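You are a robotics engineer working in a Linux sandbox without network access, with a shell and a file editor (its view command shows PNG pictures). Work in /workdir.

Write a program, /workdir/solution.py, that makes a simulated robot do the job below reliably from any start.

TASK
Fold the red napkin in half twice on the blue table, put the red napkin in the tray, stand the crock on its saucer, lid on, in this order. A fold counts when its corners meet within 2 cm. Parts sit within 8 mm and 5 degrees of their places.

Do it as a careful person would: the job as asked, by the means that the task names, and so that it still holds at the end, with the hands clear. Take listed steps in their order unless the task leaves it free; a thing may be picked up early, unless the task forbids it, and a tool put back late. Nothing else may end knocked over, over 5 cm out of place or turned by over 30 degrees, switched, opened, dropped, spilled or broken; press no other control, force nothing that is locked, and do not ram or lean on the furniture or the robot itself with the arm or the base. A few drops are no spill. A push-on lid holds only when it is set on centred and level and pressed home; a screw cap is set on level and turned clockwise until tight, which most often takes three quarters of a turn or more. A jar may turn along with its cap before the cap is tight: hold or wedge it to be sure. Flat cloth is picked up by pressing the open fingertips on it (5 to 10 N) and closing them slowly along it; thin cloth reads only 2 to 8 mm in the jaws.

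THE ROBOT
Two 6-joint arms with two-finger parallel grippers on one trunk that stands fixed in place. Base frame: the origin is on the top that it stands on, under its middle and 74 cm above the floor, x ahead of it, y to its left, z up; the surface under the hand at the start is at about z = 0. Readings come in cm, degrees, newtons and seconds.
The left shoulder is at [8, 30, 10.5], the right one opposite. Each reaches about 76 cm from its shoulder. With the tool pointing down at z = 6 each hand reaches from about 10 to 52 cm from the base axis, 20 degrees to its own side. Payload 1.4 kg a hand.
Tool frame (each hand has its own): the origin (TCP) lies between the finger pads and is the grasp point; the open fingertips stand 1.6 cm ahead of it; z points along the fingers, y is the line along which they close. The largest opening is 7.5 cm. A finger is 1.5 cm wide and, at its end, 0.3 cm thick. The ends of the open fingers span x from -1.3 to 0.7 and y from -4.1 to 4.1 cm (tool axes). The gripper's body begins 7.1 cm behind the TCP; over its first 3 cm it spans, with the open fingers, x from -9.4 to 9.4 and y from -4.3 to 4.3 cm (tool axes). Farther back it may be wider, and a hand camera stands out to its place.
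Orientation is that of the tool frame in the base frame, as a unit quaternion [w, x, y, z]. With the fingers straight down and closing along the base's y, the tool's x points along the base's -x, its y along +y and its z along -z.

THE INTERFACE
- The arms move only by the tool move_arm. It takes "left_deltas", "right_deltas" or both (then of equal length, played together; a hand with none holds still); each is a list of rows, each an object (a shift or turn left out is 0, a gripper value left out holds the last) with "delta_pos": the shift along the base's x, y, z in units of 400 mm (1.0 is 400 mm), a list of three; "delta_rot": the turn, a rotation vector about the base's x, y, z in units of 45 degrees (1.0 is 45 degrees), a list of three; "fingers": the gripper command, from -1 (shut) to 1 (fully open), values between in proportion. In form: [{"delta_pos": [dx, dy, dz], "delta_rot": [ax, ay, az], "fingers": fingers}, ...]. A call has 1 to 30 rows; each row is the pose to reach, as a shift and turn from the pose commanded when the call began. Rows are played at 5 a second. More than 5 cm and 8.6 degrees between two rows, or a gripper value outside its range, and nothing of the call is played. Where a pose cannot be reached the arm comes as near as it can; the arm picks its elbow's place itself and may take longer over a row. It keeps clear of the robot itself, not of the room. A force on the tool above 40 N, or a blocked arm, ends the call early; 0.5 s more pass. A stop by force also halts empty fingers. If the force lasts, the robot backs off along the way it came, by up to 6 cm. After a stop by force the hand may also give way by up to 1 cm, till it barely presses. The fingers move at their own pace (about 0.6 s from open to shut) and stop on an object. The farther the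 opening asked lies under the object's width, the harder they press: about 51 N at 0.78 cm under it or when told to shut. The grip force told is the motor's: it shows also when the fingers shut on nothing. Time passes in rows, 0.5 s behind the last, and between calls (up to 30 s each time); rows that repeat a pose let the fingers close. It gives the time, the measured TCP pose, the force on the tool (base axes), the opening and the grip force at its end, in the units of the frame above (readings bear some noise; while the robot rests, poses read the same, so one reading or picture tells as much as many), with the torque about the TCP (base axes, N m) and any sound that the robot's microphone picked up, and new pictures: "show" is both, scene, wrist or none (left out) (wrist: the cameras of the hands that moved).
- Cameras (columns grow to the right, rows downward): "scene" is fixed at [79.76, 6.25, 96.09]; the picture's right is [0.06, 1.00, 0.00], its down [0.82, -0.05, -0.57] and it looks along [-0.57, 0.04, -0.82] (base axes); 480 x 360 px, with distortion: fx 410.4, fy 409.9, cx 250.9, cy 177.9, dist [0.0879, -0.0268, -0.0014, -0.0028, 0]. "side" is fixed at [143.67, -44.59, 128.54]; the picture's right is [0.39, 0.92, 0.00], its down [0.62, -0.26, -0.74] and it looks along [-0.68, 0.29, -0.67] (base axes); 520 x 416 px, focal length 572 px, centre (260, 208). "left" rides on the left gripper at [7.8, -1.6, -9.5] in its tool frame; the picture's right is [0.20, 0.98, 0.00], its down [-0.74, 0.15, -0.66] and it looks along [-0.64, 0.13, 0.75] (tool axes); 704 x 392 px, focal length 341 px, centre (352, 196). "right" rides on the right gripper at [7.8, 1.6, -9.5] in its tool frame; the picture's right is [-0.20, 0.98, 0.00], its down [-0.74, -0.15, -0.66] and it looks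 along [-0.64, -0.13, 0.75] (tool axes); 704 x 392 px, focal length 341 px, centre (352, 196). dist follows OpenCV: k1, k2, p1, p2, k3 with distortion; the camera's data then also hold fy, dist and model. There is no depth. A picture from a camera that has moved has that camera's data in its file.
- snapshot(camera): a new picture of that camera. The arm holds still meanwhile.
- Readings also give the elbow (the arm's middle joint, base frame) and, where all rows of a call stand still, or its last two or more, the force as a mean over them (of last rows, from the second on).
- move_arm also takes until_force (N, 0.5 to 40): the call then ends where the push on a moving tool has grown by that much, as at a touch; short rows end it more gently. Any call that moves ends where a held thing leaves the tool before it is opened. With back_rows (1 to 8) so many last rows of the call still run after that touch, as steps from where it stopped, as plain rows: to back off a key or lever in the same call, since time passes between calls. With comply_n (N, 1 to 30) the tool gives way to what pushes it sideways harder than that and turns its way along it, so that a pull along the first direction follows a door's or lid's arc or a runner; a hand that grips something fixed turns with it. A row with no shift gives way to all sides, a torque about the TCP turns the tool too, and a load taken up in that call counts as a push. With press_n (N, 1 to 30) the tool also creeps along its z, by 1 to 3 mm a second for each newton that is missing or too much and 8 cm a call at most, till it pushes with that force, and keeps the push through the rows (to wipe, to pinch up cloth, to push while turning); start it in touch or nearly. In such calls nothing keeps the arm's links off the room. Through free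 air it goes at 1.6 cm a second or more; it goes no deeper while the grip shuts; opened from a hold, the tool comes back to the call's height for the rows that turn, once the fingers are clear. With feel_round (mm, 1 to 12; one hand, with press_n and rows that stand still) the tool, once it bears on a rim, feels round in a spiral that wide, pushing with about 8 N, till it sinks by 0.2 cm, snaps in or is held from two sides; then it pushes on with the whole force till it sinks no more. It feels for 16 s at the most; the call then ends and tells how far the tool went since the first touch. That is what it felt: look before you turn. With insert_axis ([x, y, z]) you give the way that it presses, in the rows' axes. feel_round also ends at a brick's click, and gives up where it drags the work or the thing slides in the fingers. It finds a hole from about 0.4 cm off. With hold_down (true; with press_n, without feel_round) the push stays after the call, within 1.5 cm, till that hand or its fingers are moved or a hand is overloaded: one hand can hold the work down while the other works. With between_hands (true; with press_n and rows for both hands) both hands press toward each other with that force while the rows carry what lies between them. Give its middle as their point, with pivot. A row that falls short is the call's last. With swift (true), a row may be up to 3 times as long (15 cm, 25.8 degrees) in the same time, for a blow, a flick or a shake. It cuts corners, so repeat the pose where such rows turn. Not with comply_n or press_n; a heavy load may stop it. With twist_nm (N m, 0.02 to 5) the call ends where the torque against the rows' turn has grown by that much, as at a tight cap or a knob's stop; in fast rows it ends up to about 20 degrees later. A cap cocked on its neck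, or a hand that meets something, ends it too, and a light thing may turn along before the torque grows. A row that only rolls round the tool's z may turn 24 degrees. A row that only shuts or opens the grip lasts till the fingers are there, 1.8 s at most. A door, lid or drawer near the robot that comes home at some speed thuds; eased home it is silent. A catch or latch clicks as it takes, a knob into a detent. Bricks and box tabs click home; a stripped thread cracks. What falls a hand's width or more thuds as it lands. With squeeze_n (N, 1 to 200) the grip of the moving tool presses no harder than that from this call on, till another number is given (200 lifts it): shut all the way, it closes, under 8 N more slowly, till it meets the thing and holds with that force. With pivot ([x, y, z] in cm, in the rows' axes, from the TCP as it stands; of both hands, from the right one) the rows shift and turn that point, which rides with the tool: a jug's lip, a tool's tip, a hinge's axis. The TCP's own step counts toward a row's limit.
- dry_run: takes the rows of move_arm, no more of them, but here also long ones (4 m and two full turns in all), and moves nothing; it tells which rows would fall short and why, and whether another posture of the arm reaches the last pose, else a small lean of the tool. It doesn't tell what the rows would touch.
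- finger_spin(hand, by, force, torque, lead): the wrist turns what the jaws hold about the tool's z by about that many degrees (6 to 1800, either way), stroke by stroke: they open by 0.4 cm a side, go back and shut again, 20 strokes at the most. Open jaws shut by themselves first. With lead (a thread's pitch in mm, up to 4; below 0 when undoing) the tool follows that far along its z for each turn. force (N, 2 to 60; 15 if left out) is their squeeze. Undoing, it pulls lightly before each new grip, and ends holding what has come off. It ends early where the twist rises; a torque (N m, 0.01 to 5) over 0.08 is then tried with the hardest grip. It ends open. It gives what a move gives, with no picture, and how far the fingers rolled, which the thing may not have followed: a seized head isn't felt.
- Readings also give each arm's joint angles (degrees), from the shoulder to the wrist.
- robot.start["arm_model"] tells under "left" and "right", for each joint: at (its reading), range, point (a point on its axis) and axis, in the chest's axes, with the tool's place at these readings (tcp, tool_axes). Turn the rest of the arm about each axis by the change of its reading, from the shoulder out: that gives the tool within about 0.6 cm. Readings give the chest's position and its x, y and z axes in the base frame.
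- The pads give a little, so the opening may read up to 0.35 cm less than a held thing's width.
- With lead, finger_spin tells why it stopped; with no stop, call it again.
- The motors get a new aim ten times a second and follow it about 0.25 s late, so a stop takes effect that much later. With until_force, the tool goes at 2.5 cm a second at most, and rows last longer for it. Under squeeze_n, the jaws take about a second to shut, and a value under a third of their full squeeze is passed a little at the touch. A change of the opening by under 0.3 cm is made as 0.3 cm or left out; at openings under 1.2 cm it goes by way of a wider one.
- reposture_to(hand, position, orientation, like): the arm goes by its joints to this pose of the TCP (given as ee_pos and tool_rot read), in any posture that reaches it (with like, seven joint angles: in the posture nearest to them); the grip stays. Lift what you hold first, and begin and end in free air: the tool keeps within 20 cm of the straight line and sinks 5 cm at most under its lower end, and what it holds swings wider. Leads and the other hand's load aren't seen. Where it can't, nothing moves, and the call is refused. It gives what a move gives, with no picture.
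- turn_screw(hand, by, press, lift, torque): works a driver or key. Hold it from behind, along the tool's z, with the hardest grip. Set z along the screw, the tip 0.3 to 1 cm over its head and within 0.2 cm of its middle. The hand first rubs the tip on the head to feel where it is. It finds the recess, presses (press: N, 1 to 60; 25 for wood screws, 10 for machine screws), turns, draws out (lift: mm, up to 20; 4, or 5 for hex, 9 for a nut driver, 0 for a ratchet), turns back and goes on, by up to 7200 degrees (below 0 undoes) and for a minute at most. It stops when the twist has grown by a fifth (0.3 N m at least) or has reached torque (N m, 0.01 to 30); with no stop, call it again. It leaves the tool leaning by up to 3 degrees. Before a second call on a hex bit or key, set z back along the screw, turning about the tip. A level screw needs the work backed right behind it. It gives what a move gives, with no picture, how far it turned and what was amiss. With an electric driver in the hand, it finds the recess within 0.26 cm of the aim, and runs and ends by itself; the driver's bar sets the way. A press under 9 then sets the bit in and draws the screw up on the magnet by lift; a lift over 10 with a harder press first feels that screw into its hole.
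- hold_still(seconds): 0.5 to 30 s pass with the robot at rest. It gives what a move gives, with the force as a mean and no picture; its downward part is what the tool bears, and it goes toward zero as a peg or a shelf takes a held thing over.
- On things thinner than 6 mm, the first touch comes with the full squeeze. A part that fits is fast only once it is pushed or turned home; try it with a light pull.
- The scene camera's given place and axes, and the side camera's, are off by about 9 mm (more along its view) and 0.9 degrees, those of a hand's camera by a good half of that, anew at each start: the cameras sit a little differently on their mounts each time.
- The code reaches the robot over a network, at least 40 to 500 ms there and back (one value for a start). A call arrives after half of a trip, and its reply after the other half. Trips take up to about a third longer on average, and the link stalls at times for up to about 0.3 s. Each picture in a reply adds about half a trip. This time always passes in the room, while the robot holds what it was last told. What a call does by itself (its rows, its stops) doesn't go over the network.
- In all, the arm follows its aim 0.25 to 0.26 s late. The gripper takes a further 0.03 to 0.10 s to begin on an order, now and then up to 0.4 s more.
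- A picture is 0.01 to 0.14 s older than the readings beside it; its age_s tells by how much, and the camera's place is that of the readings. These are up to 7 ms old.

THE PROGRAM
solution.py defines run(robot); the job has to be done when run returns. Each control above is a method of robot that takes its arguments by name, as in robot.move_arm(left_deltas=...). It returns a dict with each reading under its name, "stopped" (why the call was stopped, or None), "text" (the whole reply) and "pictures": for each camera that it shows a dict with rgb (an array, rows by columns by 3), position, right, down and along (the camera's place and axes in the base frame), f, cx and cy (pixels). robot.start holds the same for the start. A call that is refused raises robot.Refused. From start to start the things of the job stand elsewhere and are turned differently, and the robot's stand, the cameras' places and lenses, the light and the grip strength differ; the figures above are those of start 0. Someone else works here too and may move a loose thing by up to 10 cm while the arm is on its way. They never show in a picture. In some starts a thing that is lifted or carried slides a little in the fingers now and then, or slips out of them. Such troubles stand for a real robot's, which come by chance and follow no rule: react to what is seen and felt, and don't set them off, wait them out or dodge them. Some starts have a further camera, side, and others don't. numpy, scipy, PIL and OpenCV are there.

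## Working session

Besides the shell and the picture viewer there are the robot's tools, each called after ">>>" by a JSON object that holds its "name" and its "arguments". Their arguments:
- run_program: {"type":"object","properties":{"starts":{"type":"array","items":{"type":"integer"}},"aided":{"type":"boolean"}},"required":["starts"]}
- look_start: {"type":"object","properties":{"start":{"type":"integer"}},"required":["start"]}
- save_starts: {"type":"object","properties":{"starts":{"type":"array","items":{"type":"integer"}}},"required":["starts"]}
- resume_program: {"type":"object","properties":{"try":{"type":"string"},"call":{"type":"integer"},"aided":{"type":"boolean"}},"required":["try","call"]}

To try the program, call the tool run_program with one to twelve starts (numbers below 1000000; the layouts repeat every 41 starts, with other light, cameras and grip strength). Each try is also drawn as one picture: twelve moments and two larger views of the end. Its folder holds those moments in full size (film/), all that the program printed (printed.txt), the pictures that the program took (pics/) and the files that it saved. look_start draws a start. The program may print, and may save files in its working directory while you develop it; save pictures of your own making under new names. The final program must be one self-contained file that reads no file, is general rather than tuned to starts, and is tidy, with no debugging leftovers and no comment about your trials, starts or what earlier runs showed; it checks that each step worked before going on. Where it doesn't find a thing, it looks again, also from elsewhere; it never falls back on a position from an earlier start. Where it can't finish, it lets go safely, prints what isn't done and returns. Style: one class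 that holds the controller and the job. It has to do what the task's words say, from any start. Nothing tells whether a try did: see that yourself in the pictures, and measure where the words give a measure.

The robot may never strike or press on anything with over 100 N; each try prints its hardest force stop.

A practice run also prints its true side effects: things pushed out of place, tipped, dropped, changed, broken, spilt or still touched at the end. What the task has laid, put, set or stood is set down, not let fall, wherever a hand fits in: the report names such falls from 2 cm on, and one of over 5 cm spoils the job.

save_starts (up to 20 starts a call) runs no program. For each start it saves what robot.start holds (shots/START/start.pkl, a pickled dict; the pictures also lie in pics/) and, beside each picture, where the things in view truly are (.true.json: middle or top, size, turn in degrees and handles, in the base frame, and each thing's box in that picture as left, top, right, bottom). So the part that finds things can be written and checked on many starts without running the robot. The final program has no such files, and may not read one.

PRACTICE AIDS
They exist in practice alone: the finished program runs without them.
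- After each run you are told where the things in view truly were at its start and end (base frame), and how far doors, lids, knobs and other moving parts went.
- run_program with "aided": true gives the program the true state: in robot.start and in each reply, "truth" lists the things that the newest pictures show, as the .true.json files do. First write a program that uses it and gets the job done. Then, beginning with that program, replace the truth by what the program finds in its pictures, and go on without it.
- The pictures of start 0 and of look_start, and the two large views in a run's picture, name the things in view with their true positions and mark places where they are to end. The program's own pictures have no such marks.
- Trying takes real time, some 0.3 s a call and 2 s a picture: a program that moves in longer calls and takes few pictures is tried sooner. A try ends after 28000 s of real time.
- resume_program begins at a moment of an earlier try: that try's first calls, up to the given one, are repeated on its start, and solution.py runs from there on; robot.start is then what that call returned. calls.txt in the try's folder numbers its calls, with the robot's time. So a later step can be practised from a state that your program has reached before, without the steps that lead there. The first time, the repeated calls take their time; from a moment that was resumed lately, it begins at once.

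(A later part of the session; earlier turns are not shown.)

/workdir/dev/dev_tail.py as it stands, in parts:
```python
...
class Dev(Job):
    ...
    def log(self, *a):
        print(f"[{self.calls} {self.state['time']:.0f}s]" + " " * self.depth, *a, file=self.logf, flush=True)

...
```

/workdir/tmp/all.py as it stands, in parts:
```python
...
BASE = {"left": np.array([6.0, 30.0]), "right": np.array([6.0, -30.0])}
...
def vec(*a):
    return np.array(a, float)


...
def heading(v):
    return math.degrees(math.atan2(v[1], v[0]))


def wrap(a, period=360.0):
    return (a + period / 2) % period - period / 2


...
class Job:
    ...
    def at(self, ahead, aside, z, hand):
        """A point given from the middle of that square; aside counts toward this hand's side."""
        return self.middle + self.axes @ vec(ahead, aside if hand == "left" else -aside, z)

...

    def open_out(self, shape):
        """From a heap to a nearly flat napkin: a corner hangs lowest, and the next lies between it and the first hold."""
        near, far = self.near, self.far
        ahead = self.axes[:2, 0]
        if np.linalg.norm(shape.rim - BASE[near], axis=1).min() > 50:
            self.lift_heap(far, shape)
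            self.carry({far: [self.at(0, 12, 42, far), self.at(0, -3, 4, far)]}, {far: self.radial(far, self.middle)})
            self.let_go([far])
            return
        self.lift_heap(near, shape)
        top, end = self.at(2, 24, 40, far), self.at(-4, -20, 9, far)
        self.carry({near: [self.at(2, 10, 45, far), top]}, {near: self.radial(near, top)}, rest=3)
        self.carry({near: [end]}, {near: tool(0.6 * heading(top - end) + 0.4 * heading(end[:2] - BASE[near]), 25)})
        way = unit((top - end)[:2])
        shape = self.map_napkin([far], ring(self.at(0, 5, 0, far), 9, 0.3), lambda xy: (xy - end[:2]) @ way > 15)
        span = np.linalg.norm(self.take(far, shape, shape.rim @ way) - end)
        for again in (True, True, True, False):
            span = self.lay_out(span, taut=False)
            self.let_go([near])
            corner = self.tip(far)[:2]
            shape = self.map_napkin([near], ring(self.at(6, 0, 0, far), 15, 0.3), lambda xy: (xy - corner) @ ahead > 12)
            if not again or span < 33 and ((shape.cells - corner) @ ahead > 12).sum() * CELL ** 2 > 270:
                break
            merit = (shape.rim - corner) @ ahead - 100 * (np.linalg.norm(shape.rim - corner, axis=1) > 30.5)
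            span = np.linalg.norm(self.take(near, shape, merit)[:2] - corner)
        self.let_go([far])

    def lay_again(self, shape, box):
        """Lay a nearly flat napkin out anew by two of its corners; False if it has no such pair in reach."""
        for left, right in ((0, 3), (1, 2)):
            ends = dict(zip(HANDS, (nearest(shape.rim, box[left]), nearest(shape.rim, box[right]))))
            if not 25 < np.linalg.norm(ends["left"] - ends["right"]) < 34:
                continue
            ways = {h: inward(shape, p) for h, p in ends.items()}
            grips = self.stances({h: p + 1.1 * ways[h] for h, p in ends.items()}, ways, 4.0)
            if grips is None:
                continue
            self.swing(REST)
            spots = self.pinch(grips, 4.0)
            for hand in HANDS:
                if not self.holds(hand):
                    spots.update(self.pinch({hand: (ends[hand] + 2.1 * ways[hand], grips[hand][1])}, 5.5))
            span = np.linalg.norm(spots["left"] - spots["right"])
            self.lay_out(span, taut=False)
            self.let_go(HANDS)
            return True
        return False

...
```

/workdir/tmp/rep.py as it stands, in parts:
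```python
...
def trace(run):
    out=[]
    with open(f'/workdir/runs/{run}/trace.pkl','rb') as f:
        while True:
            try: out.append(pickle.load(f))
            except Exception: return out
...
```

View /workdir/tmp/m.png

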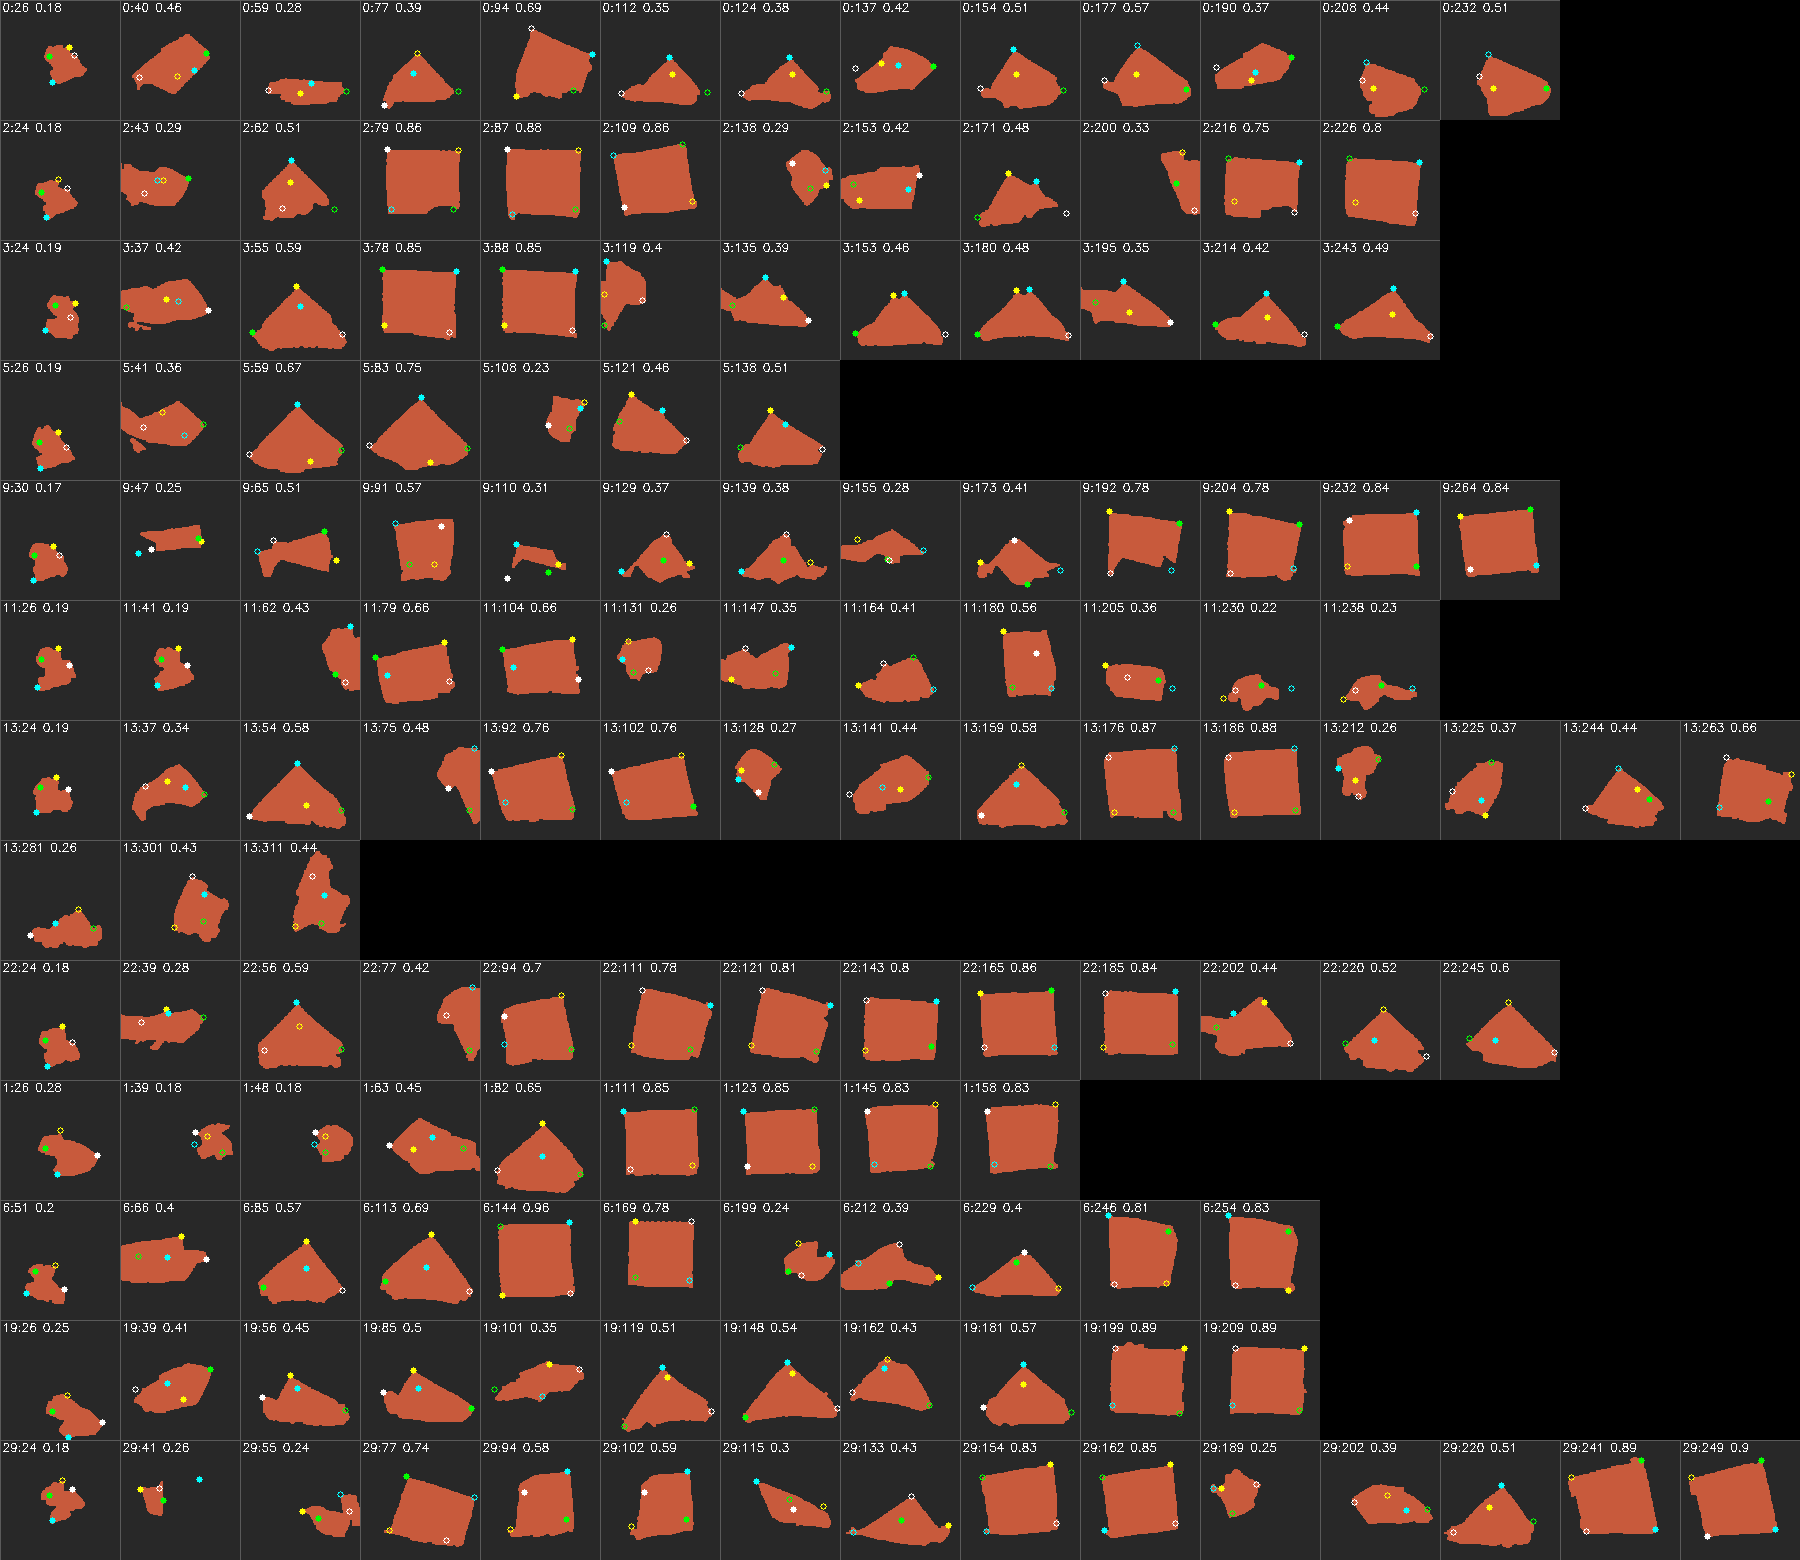

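```bash
cd /workdir; cat > tmp/pin.py <<'EOF'
import sys,re
exec(open('/workdir/tmp/rep.py').read())
run=sys.argv[1]
for d in sorted(glob.glob(f'/workdir/runs/{run}_start*')):
    name=d.split('/')[-1]; T=trace(name); M={t[1]:t for t in T if t[0]=='move'}
    L=open(d+'/log.txt').read().split('\n'); ctx=''
    for i,l in enumerate(L):
        g=re.search(r'> (open_out|lay_again|fold_once|fold_again|to_tray)',l)
        if g: ctx=g[1]; n=0
        g=re.match(r'\[(\d+) .*pinch (\w+) \[(.*?)\] at \[(.*?)\] op ([\d.]+) y \[(.*?)\] z \[(.*?)\] w ([\d.]+) corner (\d) at ([\d.]+)',l)
        if not g: continue
        c=int(g[1]); h=g[2]; p=vec(*map(float,g[3].split(','))); at=vec(*map(float,g[4].split())); y=vec(*map(float,g[6].split(','))); z=vec(*map(float,g[7].split(',')))
        n+=1; rad=p-BASE[h]
        F=[M[k][3][h+'_force'] for k in (c-3,c-2,c-1,c)]
        ws=[M[k][3][h+'_width'] for k in range(c-1,c+7) if k in M]
        rz=np.degrees(np.arccos(np.clip(-z[2],-1,1)))
        print(f"{name[9:]:>3}:{c:<4}{ctx[:8]:9}{n} {h[0]} r{np.linalg.norm(rad):3.0f} yaw{wrap(heading(y)-90-heading(rad)):5.0f} lean{np.degrees(np.arcsin(np.linalg.norm(z[:2]))):3.0f} op{g[5]} dxy {np.linalg.norm(at[:2]-p):.1f} z{at[2]:5.2f} Fz {F[0][2]:5.1f} {F[1][2]:5.1f} {F[2][2]:5.1f} cor {g[10]:>4} w",' '.join(f'{w:.2f}'[1:] if w<1 else '-' for w in ws))
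EOF
python3 tmp/pin.py 014 > tmp/pin.txt; wc -l tmp/pin.txt; grep -v "open_out 1" tmp/pin.txt | sed 's/open_out/oo/; s/lay_agai/LA/; s/  */ /g' | head -130
```

```text
165 tmp/pin.txt
 0:47 oo 2 r r 47 yaw -15 lean 6 op4.0 dxy 0.6 z 0.30 Fz -3.5 10.1 7.4 cor 1.6 w .20 .20 .20 .20 .20 .20 .20 .20
 0:65 oo 3 l r 27 yaw -56 lean 0 op4.0 dxy 0.3 z 0.27 Fz 3.4 11.7 11.6 cor 7.8 w .75 .70 .20 .20 .20 .20 .20 .20
 0:83 oo 4 l r 39 yaw -68 lean 0 op4.0 dxy 0.1 z 0.07 Fz 1.8 8.7 7.7 cor 1.4 w .15 .15 .15 .15 .15 .15 .15 -
 0:100 oo 5 l r 48 yaw 116 lean 0 op4.0 dxy 0.3 z-0.14 Fz -1.9 7.6 6.9 cor 1.5 w .15 .15 .15 .15 .15 .15 .15 .15
 0:143 oo 2 r r 41 yaw -37 lean 0 op4.0 dxy 1.0 z 0.14 Fz 1.8 8.5 6.9 cor 0.4 w .20 .20 .20 .20 .20 .20 .20 .20
 0:160 oo 3 l r 40 yaw -59 lean 0 op4.0 dxy 0.2 z 0.01 Fz 3.5 10.1 8.8 cor 2.8 w .00 .00 - - - - .00 .00
 0:166 oo 4 l r 39 yaw -58 lean 0 op5.5 dxy 0.2 z 0.03 Fz 2.2 8.9 8.4 cor 4.7 w .00 .00 .00 .00 .00 .00 .00 .00
 0:196 oo 2 r r 44 yaw -24 lean 0 op4.0 dxy 0.6 z 0.13 Fz 1.7 10.7 6.8 cor 0.4 w .20 .20 .17 .17 .17 .20 .17 .17
 0:214 oo 3 l r 34 yaw -53 lean 0 op4.0 dxy 0.1 z 0.07 Fz 1.2 10.1 9.6 cor 3.1 w .00 .00 - - - - - .00
 0:221 oo 4 l r 33 yaw -52 lean 0 op5.5 dxy 0.2 z 0.10 Fz -1.6 8.5 6.7 cor 6.0 w .00 .00 .00 .00 .00 .00 .00 .00
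 1:70 oo 2 l r 52 yaw 56 lean 17 op4.0 dxy 1.3 z 1.19 Fz -0.6 7.4 6.8 cor 1.3 w .18 .18 .18 .18 .18 .18 .18 .18
 1:88 oo 3 r r 32 yaw -82 lean 0 op4.0 dxy 0.2 z 0.00 Fz 0.6 8.7 7.4 cor 1.8 w .16 .00 - - - - .20 .20
 1:94 oo 4 r r 31 yaw -82 lean 0 op5.5 dxy 0.2 z-0.02 Fz 1.4 9.7 7.9 cor 2.2 w .20 .20 .18 .20 .20 .20 .20 -
 1:130 LA 1 l r 57 yaw 4 lean 25 op4.0 dxy 1.8 z 0.88 Fz 2.1 7.3 5.5 cor 1.6 w .16 .14 .14 .14 .14 .13 .13 -
 1:130 LA 2 r r 41 yaw 69 lean 0 op4.0 dxy 0.2 z-0.04 Fz 2.2 8.7 6.1 cor 1.9 w .22 .22 .20 .20 .22 .20 .20 -
 11:47 oo 2 r r 37 yaw -45 lean 0 op4.0 dxy 0.7 z 0.20 Fz 2.4 8.2 7.3 cor 3.3 w .50 .19 .19 .19 .19 .19 .19 .19
 11:68 oo 3 l r 63 yaw -1 lean 40 op4.0 dxy 1.7 z 0.65 Fz -0.8 5.2 4.3 cor 7.3 w .22 .21 .22 .22 .22 .22 .22 -
 11:86 oo 4 l r 55 yaw 118 lean 18 op4.0 dxy 0.8 z 0.39 Fz -2.1 7.8 3.5 cor 4.3 w .00 .00 - - - - - .00
 11:93 oo 5 l r 54 yaw 119 lean 13 op5.5 dxy 0.6 z 0.35 Fz -2.7 5.9 6.4 cor 6.6 w .00 .00 .00 .00 .00 .00 .00 .00
 11:112 LA 1 r r 44 yaw 30 lean 0 op4.0 dxy 0.4 z 0.12 Fz 1.1 3.9 3.8 cor 3.4 w .03 .03 - - - - - .00
 11:112 LA 2 l r 39 yaw -15 lean 0 op4.0 dxy 0.5 z-0.03 Fz 2.7 8.6 7.3 cor 0.8 w .22 .21 .21 .21 .21 .21 .21 .21
 11:119 LA 3 r r 44 yaw 29 lean 0 op5.5 dxy 0.5 z 0.10 Fz 1.2 5.9 4.4 cor 4.7 w .00 .00 .00 .00 .00 .00 .00 .00
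 11:153 oo 2 r r 47 yaw -24 lean 6 op4.0 dxy 0.7 z 0.16 Fz 1.7 10.0 7.1 cor 0.3 w .29 .18 .18 .18 .18 .18 .18 .18
 11:169 oo 3 l r 49 yaw -67 lean 33 op4.0 dxy 1.2 z 0.50 Fz 3.7 10.8 9.5 cor 1.3 w .16 .16 .16 .16 .16 .16 .16 -
 11:187 oo 4 l r 60 yaw -31 lean 39 op4.0 dxy 1.4 z 0.66 Fz -0.6 7.0 3.9 cor 8.8 w .00 .00 - - - - - .18
 11:194 oo 5 l r 59 yaw -42 lean 37 op5.5 dxy 1.0 z 0.69 Fz -2.4 5.9 1.8 cor 7.6 w .18 .18 .18 .18 .18 .18 .18 -
 11:211 oo 6 l r 40 yaw -55 lean 6 op4.0 dxy 0.3 z 0.11 Fz 0.3 10.6 9.0 cor 3.5 w .18 .00 - - - - - .24
 11:218 oo 7 l r 39 yaw -54 lean 12 op5.5 dxy 0.4 z 0.18 Fz 0.4 10.2 8.7 cor 1.7 w .24 .22 .22 .22 .24 .26 .24 .24
 13:42 oo 2 r r 44 yaw -52 lean 0 op4.0 dxy 0.7 z 0.30 Fz -1.3 8.2 6.0 cor 0.7 w .19 .19 .19 .19 .19 .19 .19 .19
 13:60 oo 3 l r 42 yaw -75 lean 0 op4.0 dxy 0.3 z 0.06 Fz 2.7 9.6 8.0 cor 3.4 w .11 .08 .08 .08 .08 .08 .08 .08
 13:81 oo 4 l r 58 yaw -43 lean 39 op4.0 dxy 1.6 z 0.71 Fz 2.6 8.0 5.7 cor 4.5 w .23 .23 .23 .23 .27 .23 .23 -
 13:109 LA 1 r r 56 yaw 18 lean 27 op4.0 dxy 1.0 z 0.52 Fz 3.4 8.7 4.7 cor 3.9 w .00 .00 - - - - - .00
 13:109 LA 2 l r 36 yaw -39 lean 0 op4.0 dxy 0.1 z 0.05 Fz 2.6 11.4 9.3 cor 0.2 w .19 .19 .19 .19 .19 .19 .19 .19
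 13:116 LA 3 r r 55 yaw 17 lean 27 op5.5 dxy 0.7 z 0.67 Fz -3.1 6.1 0.7 cor 5.8 w .00 .00 .00 .00 .00 .00 .00 .00
 13:148 oo 2 r r 49 yaw -13 lean 13 op4.0 dxy 0.4 z 0.33 Fz -2.2 10.2 4.1 cor 2.6 w .23 .23 .23 .23 .23 .23 .23 .23
 13:165 oo 3 l r 42 yaw -72 lean 0 op4.0 dxy 0.1 z 0.07 Fz 1.1 10.5 8.1 cor 0.9 w .27 .19 .19 .19 .19 .19 .19 -
 13:193 LA 1 r r 55 yaw 12 lean 25 op4.0 dxy 1.1 z 0.56 Fz -0.7 4.9 2.3 cor 3.6 w .00 .00 - - - - - .11
 13:193 LA 2 l r 44 yaw -42 lean 8 op4.0 dxy 0.2 z 0.09 Fz 1.4 10.0 7.3 cor 1.6 w .23 .23 .23 .23 .23 .23 .23 .23
 13:200 LA 3 r r 55 yaw 11 lean 25 op5.5 dxy 1.0 z 0.56 Fz -2.4 4.9 1.2 cor 5.7 w .11 .00 .00 .00 .00 .00 .00 .00
 13:232 oo 2 r r 60 yaw -19 lean 36 op4.0 dxy 1.2 z 1.04 Fz -0.9 4.2 2.5 cor 4.8 w .27 .27 .27 .27 .27 .27 .27 .19
 13:250 oo 3 l r 41 yaw -62 lean 0 op4.0 dxy 0.3 z 0.06 Fz 2.2 9.8 7.4 cor 1.4 w .23 .19 .19 .19 .27 .23 .23 -
 13:269 oo 4 l r 44 yaw -77 lean 0 op4.0 dxy 0.3 z 0.10 Fz 1.0 9.4 7.8 cor 3.9 w .11 .11 .11 .11 .11 .11 .11 .11
 13:287 oo 5 l r 37 yaw -68 lean 39 op4.0 dxy 1.1 z 0.57 Fz 0.9 10.7 10.9 cor 0.7 w .19 .19 .19 .19 .19 .19 .19 .19
 19:45 oo 2 r r 46 yaw -25 lean 0 op4.0 dxy 0.4 z 0.51 Fz -0.6 7.9 4.9 cor 0.5 w .16 .16 .16 .16 .16 .16 .16 .16
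 19:63 oo 3 l r 28 yaw -59 lean 0 op4.0 dxy 0.2 z-0.03 Fz -1.6 4.4 3.1 cor 4.0 w .00 .00 - - - - - .00
 19:70 oo 4 l r 27 yaw -58 lean 0 op5.5 dxy 0.2 z-0.05 Fz -1.5 7.9 3.2 cor 4.8 w .00 .00 .00 .00 .00 .00 .00 .00
 19:108 oo 2 r r 43 yaw -0 lean 0 op4.0 dxy 0.5 z 0.47 Fz 0.9 7.5 4.3 cor 1.9 w .20 .20 .20 .20 .20 .20 .20 .20
 19:126 oo 3 l r 33 yaw -64 lean 0 op4.0 dxy 0.6 z-0.09 Fz -1.5 8.3 6.9 cor 3.2 w .00 .00 - - - - - .00
 19:133 oo 4 l r 32 yaw -63 lean 0 op5.5 dxy 0.6 z-0.06 Fz -1.4 7.8 5.4 cor 4.4 w .00 .00 .00 .00 .00 .00 .00 .00
 19:169 oo 2 r r 39 yaw -65 lean 0 op4.0 dxy 1.3 z 0.62 Fz -0.5 7.9 7.6 cor 1.1 w .18 .17 .17 .17 .17 .17 .17 .17
 19:188 oo 3 l r 34 yaw -64 lean 0 op4.0 dxy 0.7 z-0.07 Fz -1.3 7.1 5.5 cor 1.1 w .20 .18 .20 .22 .33 .22 .23 -
 2:37 oo 2 l r 29 yaw 45 lean 0 op5.5 dxy 0.2 z 0.40 Fz 1.7 10.6 10.6 cor 5.6 w .27 .27 .27 .27 .27 .27
 2:50 oo 3 r r 48 yaw -31 lean 13 op4.0 dxy 0.8 z 0.40 Fz 1.5 6.3 4.0 cor 0.4 w .19 .19 .19 .19 .19 .19 .19 .17
 2:68 oo 4 l r 38 yaw -73 lean 0 op4.0 dxy 0.3 z-0.04 Fz 0.2 8.4 7.4 cor 1.0 w .21 .19 .19 .23 .19 .19 .19 -
 2:94 LA 1 r r 47 yaw 12 lean 8 op4.0 dxy 0.9 z 0.14 Fz -0.7 9.8 6.5 cor 1.2 w .15 .15 .15 .15 .15 .15 .15 -
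 2:94 LA 2 l r 40 yaw -38 lean 0 op4.0 dxy 0.5 z-0.08 Fz 1.3 5.8 4.4 cor 0.8 w .19 .19 .17 .17 .17 .17 .17 -
 2:116 LA 1 r r 53 yaw 16 lean 21 op4.0 dxy 1.0 z 0.40 Fz 2.2 7.8 5.1 cor 0.6 w .21 .21 .21 .21 .21 .21 .21 .21
 2:116 LA 2 l r 38 yaw -73 lean 0 op4.0 dxy 0.2 z-0.17 Fz 2.1 8.8 6.1 cor 3.6 w .00 .00 - - - - .06 .04
 2:122 LA 3 l r 37 yaw -72 lean 0 op5.5 dxy 0.2 z-0.17 Fz 0.7 9.0 7.4 cor 6.9 w .06 .04 .04 .04 .04 .04 .04 .04
 2:159 oo 2 r r 47 yaw -15 lean 6 op4.0 dxy 0.4 z 0.26 Fz -2.7 8.3 6.3 cor 3.2 w .25 .23 .23 .23 .23 .23 .23 .23
 2:177 oo 3 l r 32 yaw -59 lean 0 op4.0 dxy 0.2 z 0.02 Fz -0.3 10.9 8.1 cor 3.0 w .15 .00 - - - - .11 .08
 2:183 oo 4 l r 32 yaw -58 lean 0 op5.5 dxy 0.3 z 0.01 Fz 1.8 8.5 9.1 cor 4.8 w .11 .08 .08 .08 .08 .08 .08 .08
 2:206 oo 5 l r 53 yaw 120 lean 12 op4.0 dxy 0.6 z 0.25 Fz -1.6 7.1 6.3 cor 1.4 w .25 .25 .25 .25 .25 .25 - -
 22:44 oo 2 r r 41 yaw -34 lean 0 op4.0 dxy 0.6 z 0.25 Fz 1.8 8.0 7.3 cor 0.8 w .18 .18 .18 .18 .18 .18 .18 .18
 22:62 oo 3 l r 40 yaw -70 lean 0 op4.0 dxy 0.3 z-0.07 Fz 2.8 9.0 7.1 cor 2.9 w .12 .09 .09 .09 .09 .09 .09 .09
 22:83 oo 4 l r 59 yaw -45 lean 37 op4.0 dxy 1.4 z 0.52 Fz 0.0 8.5 5.8 cor 1.8 w .26 .17 .16 .16 .16 .16 .16 -
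 22:100 oo 5 l r 49 yaw -96 lean 8 op4.0 dxy 0.2 z 0.05 Fz 2.6 8.0 7.6 cor 0.6 w .20 .18 .18 .20 .22 .20 .21 -
 22:128 LA 1 r r 26 yaw 63 lean 0 op4.0 dxy 0.9 z 0.31 Fz 2.6 11.1 9.5 cor 2.8 w .48 .17 .17 .17 .17 .17 .17 -
 22:128 LA 2 l r 18 yaw 64 lean 0 op4.0 dxy 1.0 z-0.09 Fz 1.7 8.2 8.0 cor 1.7 w .23 .23 .23 .23 .31 .23 .23 -
 22:150 LA 1 r r 42 yaw 11 lean 0 op4.0 dxy 0.5 z 0.14 Fz 0.1 8.0 5.8 cor 0.7 w .23 .20 .20 .20 .20 .20 .20 -
 22:150 LA 2 l r 38 yaw -32 lean 0 op4.0 dxy 0.8 z-0.14 Fz 1.1 7.8 9.1 cor 1.7 w .22 .22 .22 .22 .22 .22 .22 -
 22:172 LA 1 r r 47 yaw 12 lean 8 op4.0 dxy 1.0 z 0.21 Fz -1.9 10.4 7.2 cor 0.7 w .20 .20 .20 .20 .20 .20 .20 -
 22:172 LA 2 l r 39 yaw -37 lean 0 op4.0 dxy 0.7 z-0.13 Fz 2.3 8.9 9.2 cor 0.6 w .16 .16 .16 .16 .17 .16 .17 -
 22:208 oo 2 r r 33 yaw -40 lean 0 op4.0 dxy 0.7 z 0.16 Fz 2.7 10.7 9.6 cor 3.2 w .51 .17 .17 .17 .17 .17 .17 .17
 22:227 oo 3 l r 39 yaw -64 lean 0 op4.0 dxy 0.2 z-0.03 Fz -3.0 8.2 6.0 cor 3.5 w .14 .00 - - - - - .20
 22:234 oo 4 l r 39 yaw -63 lean 0 op5.5 dxy 0.2 z-0.08 Fz -4.3 7.4 5.3 cor 6.3 w .20 .00 .00 .00 .00 .00 .00 .00
 29:62 oo 2 l r 48 yaw 60 lean 6 op4.0 dxy 0.6 z 0.50 Fz 0.5 10.7 8.1 cor 0.7 w .29 .17 .17 .17 .17 .17 .17 .17
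 29:83 oo 3 r r 44 yaw 68 lean 0 op4.0 dxy 0.2 z 0.17 Fz 2.1 4.9 1.8 cor 1.9 w .20 .20 .20 .23 .26 .20 .20 -
 29:121 oo 2 l r 47 yaw 4 lean 8 op4.0 dxy 0.5 z 0.27 Fz 1.6 11.1 6.9 cor 1.5 w .20 .20 .20 .20 .20 .20 .20 .20
 29:139 oo 3 r r 32 yaw 45 lean 0 op4.0 dxy 0.1 z 0.02 Fz 1.9 10.0 9.5 cor 1.4 w .20 .20 .20 .20 .26 .20 .20 -
 29:169 LA 1 l r 45 yaw -5 lean 0 op4.0 dxy 0.3 z 0.12 Fz 2.4 10.6 9.1 cor 1.4 w .17 .17 .17 .17 .17 .17 .17 .17
 29:169 LA 2 r r 43 yaw 42 lean 0 op4.0 dxy 0.1 z 0.01 Fz -1.6 5.8 3.8 cor 3.5 w .00 .00 - - - - .00 .00
 29:175 LA 3 r r 42 yaw 41 lean 0 op5.5 dxy 0.1 z 0.00 Fz 1.6 6.2 2.4 cor 5.0 w .00 .00 .00 .00 .00 .00 .00 .00
 29:208 oo 2 l r 40 yaw 27 lean 0 op4.0 dxy 0.7 z 0.22 Fz 1.2 10.1 8.4 cor 1.6 w .17 .17 .17 .17 .17 .17 .17 .17
 29:226 oo 3 r r 39 yaw 48 lean 0 op4.0 dxy 0.3 z 0.05 Fz -0.1 9.7 8.0 cor 0.5 w .20 .20 .17 .17 .20 .17 .20 -
 3:43 oo 2 r r 36 yaw -56 lean 0 op4.0 dxy 0.8 z 0.09 Fz 1.1 9.7 6.6 cor 0.5 w .24 .19 .19 .19 .19 .19 .19 .19
 3:61 oo 3 l r 38 yaw -57 lean 0 op4.0 dxy 0.1 z-0.08 Fz 2.1 7.2 7.0 cor 3.4 w .00 .00 - - - - .19 .19
 3:67 oo 4 l r 37 yaw -57 lean 0 op5.5 dxy 0.1 z-0.08 Fz 2.8 9.3 7.2 cor 1.6 w .19 .19 .19 .19 .19 .19 .19 -
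 3:95 LA 1 r r 45 yaw 13 lean 8 op4.0 dxy 0.8 z 0.10 Fz 1.9 9.5 6.9 cor 3.0 w .14 .00 - - - - - .10
 3:95 LA 2 l r 40 yaw -36 lean 0 op4.0 dxy 0.6 z-0.09 Fz 0.8 8.3 7.4 cor 1.3 w .10 .10 .10 .10 .10 .10 .10 .10
 3:102 LA 3 r r 45 yaw 11 lean 8 op5.5 dxy 0.4 z 0.13 Fz -1.7 9.2 6.7 cor 4.6 w .10 .05 .05 .05 .05 .05 .05 .05
 3:141 oo 2 r r 33 yaw -62 lean 0 op4.0 dxy 0.9 z 0.15 Fz 1.3 8.9 7.1 cor 0.6 w .19 .19 .17 .17 .17 .17 .17 .17
 3:159 oo 3 l r 37 yaw -57 lean 0 op4.0 dxy 0.2 z 0.01 Fz 2.8 9.9 7.3 cor 3.4 w .00 .00 - - - - .00 .00
 3:165 oo 4 l r 36 yaw -56 lean 0 op5.5 dxy 0.1 z-0.00 Fz 0.5 9.4 7.6 cor 5.2 w .00 .00 .00 .00 .00 .00 .00 .00
 3:202 oo 2 r r 32 yaw -62 lean 0 op4.0 dxy 1.0 z 0.18 Fz 0.6 7.4 6.4 cor 0.5 w .19 .19 .19 .19 .19 .19 .19 .19
 3:221 oo 3 l r 37 yaw -56 lean 0 op4.0 dxy 0.2 z-0.02 Fz -1.9 6.8 6.5 cor 3.6 w .00 .00 - - - - - .19
 3:228 oo 4 l r 36 yaw -55 lean 0 op5.5 dxy 0.3 z 0.00 Fz -0.9 6.8 7.4 cor 6.7 w .19 .00 .00 .00 .00 .00 .00 .00
 5:47 oo 2 r r 45 yaw -36 lean 6 op4.0 dxy 0.8 z 0.40 Fz 1.8 9.9 8.5 cor 0.6 w .26 .22 .22 .22 .22 .22 .22 .22
 5:66 oo 3 l r 41 yaw -72 lean 0 op4.0 dxy 0.2 z-0.01 Fz -1.3 6.4 5.7 cor 4.4 w .00 .00 - - - - .00 .00
 5:72 oo 4 l r 40 yaw -71 lean 0 op5.5 dxy 0.1 z-0.06 Fz 0.2 9.6 6.0 cor 6.6 w .00 .00 .00 .00 .00 .00 .00 .00
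 5:90 LA 1 r r 30 yaw -61 lean 0 op4.0 dxy 1.4 z 0.16 Fz 2.2 10.7 7.4 cor 1.1 w .26 .26 .26 .26 .26 .26 .26 .26
 5:90 LA 2 l r 44 yaw -66 lean 0 op4.0 dxy 0.2 z-0.02 Fz 1.3 8.7 4.7 cor 4.4 w .00 .00 - - - - .00 .00
 5:96 LA 3 l r 43 yaw -66 lean 0 op5.5 dxy 0.2 z 0.02 Fz 1.4 5.7 3.4 cor 6.4 w .00 .00 .00 .00 .00 .00 .00 .00
 5:126 oo 2 r r 40 yaw -48 lean 0 op4.0 dxy 0.7 z 0.36 Fz 2.5 8.3 7.8 cor 1.3 w .16 .16 .16 .16 .16 .16 .16 .16
 5:144 oo 3 l r 37 yaw -68 lean 0 op4.0 dxy 0.1 z-0.07 Fz -0.1 9.5 7.0 cor 3.8 w .00 .00 - - - - .19 .00
 5:150 oo 4 l r 36 yaw -67 lean 0 op5.5 dxy 0.2 z-0.05 Fz 1.7 8.3 8.6 cor 6.0 w .19 .00 .00 .00 .00 .00 .00 .00
 6:73 oo 2 r r 58 yaw -43 lean 33 op4.0 dxy 1.7 z 0.85 Fz -0.1 8.2 6.0 cor 1.5 w .20 .20 .21 .21 .20 .20 .20 .20
 6:91 oo 3 l r 32 yaw 77 lean 0 op4.0 dxy 0.2 z-0.18 Fz 2.9 8.6 9.0 cor 3.1 w .00 .00 - - - - - .12
 6:98 oo 4 l r 31 yaw 77 lean 0 op5.5 dxy 0.6 z-0.18 Fz -1.4 5.3 2.6 cor 6.0 w .12 .00 .00 .00 .00 .00 .00 .00
 6:121 LA 1 r r 41 yaw -62 lean 6 op4.0 dxy 0.7 z 0.36 Fz -1.0 3.7 2.5 cor 1.2 w .24 .24 .24 .24 .24 .24 .24 .24
 6:121 LA 2 l r 35 yaw 90 lean 0 op4.0 dxy 0.3 z-0.23 Fz 1.1 7.8 6.9 cor 3.6 w .00 .00 - - - - .15 .15
 6:127 LA 3 l r 34 yaw 90 lean 0 op5.5 dxy 0.2 z-0.24 Fz 3.1 7.9 7.7 cor 2.6 w .15 .15 .15 .15 .15 .15 .15 -
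 6:152 LA 1 r r 63 yaw -6 lean 45 op4.0 dxy 1.5 z 0.87 Fz 0.0 5.3 4.6 cor 0.4 w .12 .09 .08 .08 .08 .07 .07 -
 6:152 LA 2 l r 43 yaw -69 lean 0 op4.0 dxy 0.3 z-0.17 Fz 1.9 6.9 6.2 cor 2.1 w .17 .17 .17 .17 .17 .17 .17 -
 6:176 LA 1 r r 63 yaw -5 lean 40 op4.0 dxy 1.8 z 0.78 Fz -2.2 5.5 2.5 cor 0.7 w .20 .20 .20 .20 .20 .20 .20 .20
 6:176 LA 2 l r 43 yaw -63 lean 0 op4.0 dxy 0.1 z-0.10 Fz 1.0 8.2 5.0 cor 4.2 w .00 .00 - - - - - .00
 6:183 LA 3 l r 43 yaw -62 lean 0 op5.5 dxy 0.1 z-0.08 Fz 0.8 4.4 0.9 cor 5.3 w .00 .00 .00 .00 .00 .00 .00 .00
 6:218 oo 2 r r 50 yaw 118 lean 0 op4.0 dxy 1.2 z 0.30 Fz 0.5 11.7 7.1 cor 1.2 w .17 .17 .17 .17 .17 .17 .17 .17
 6:235 oo 3 l r 28 yaw 87 lean 0 op4.0 dxy 0.3 z-0.13 Fz 1.7 10.1 7.1 cor 0.8 w .17 .17 .17 .17 .17 .17 .17 -
 6:261 LA 1 r r 61 yaw -14 lean 34 op4.0 dxy 2.2 z 0.71 Fz 0.1 7.2 5.9 cor 2.3 w .19 .19 .19 .19 .19 .19 .19 .19
 6:261 LA 2 l r 45 yaw -62 lean 0 op4.0 dxy 0.2 z-0.12 Fz -1.9 5.0 3.6 cor 3.8 w .00 .00 - - - - .00 .00
 6:267 LA 3 l r 45 yaw -61 lean 0 op5.5 dxy 0.0 z-0.08 Fz -3.7 4.2 0.8 cor 4.6 w .00 .00 .00 .00 .00 .00 .00 .00
 9:54 oo 2 r r 44 yaw 22 lean 0 op4.0 dxy 0.2 z 0.43 Fz 1.1 7.3 4.1 cor 4.9 w .14 .14 .14 .14 .14 .14 .14 .14
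 9:71 oo 3 l r 53 yaw 110 lean 13 op4.0 dxy 0.4 z 0.31 Fz 1.5 7.5 4.2 cor 3.2 w .00 .00 - - - - - .14
 9:78 oo 4 l r 52 yaw -69 lean 27 op5.5 dxy 0.4 z 0.47 Fz 1.9 10.9 6.4 cor 4.2 w .14 .14 .14 .14 .14 .14 .14 -
 9:98 oo 5 l r 59 yaw -38 lean 37 op4.0 dxy 1.1 z 0.76 Fz 0.3 3.2 2.9 cor 4.0 w .40 .14 .14 .14 .14 .14 .14 .14
 9:116 oo 6 l r 36 yaw -41 lean 0 op4.0 dxy 0.0 z 0.14 Fz 2.5 10.1 8.8 cor 1.4 w .14 .14 .14 .14 .14 .14 .14 .14
 9:161 oo 2 r r 35 yaw -39 lean 0 op4.0 dxy 1.0 z 0.21 Fz 0.9 11.0 8.5 cor 1.2 w .18 .18 .18 .18 .18 .18 .18 .18
 9:179 oo 3 l r 42 yaw -64 lean 0 op4.0 dxy 0.4 z 0.17 Fz -0.7 11.9 5.2 cor 1.9 w .18 .18 .18 .18 .18 .18 .18 -
 9:212 LA 1 r r 40 yaw 16 lean 0 op4.0 dxy 0.4 z 0.07 Fz 1.9 10.6 9.4 cor 0.3 w .18 .18 .18 .18 .18 .18 .18 .18
```

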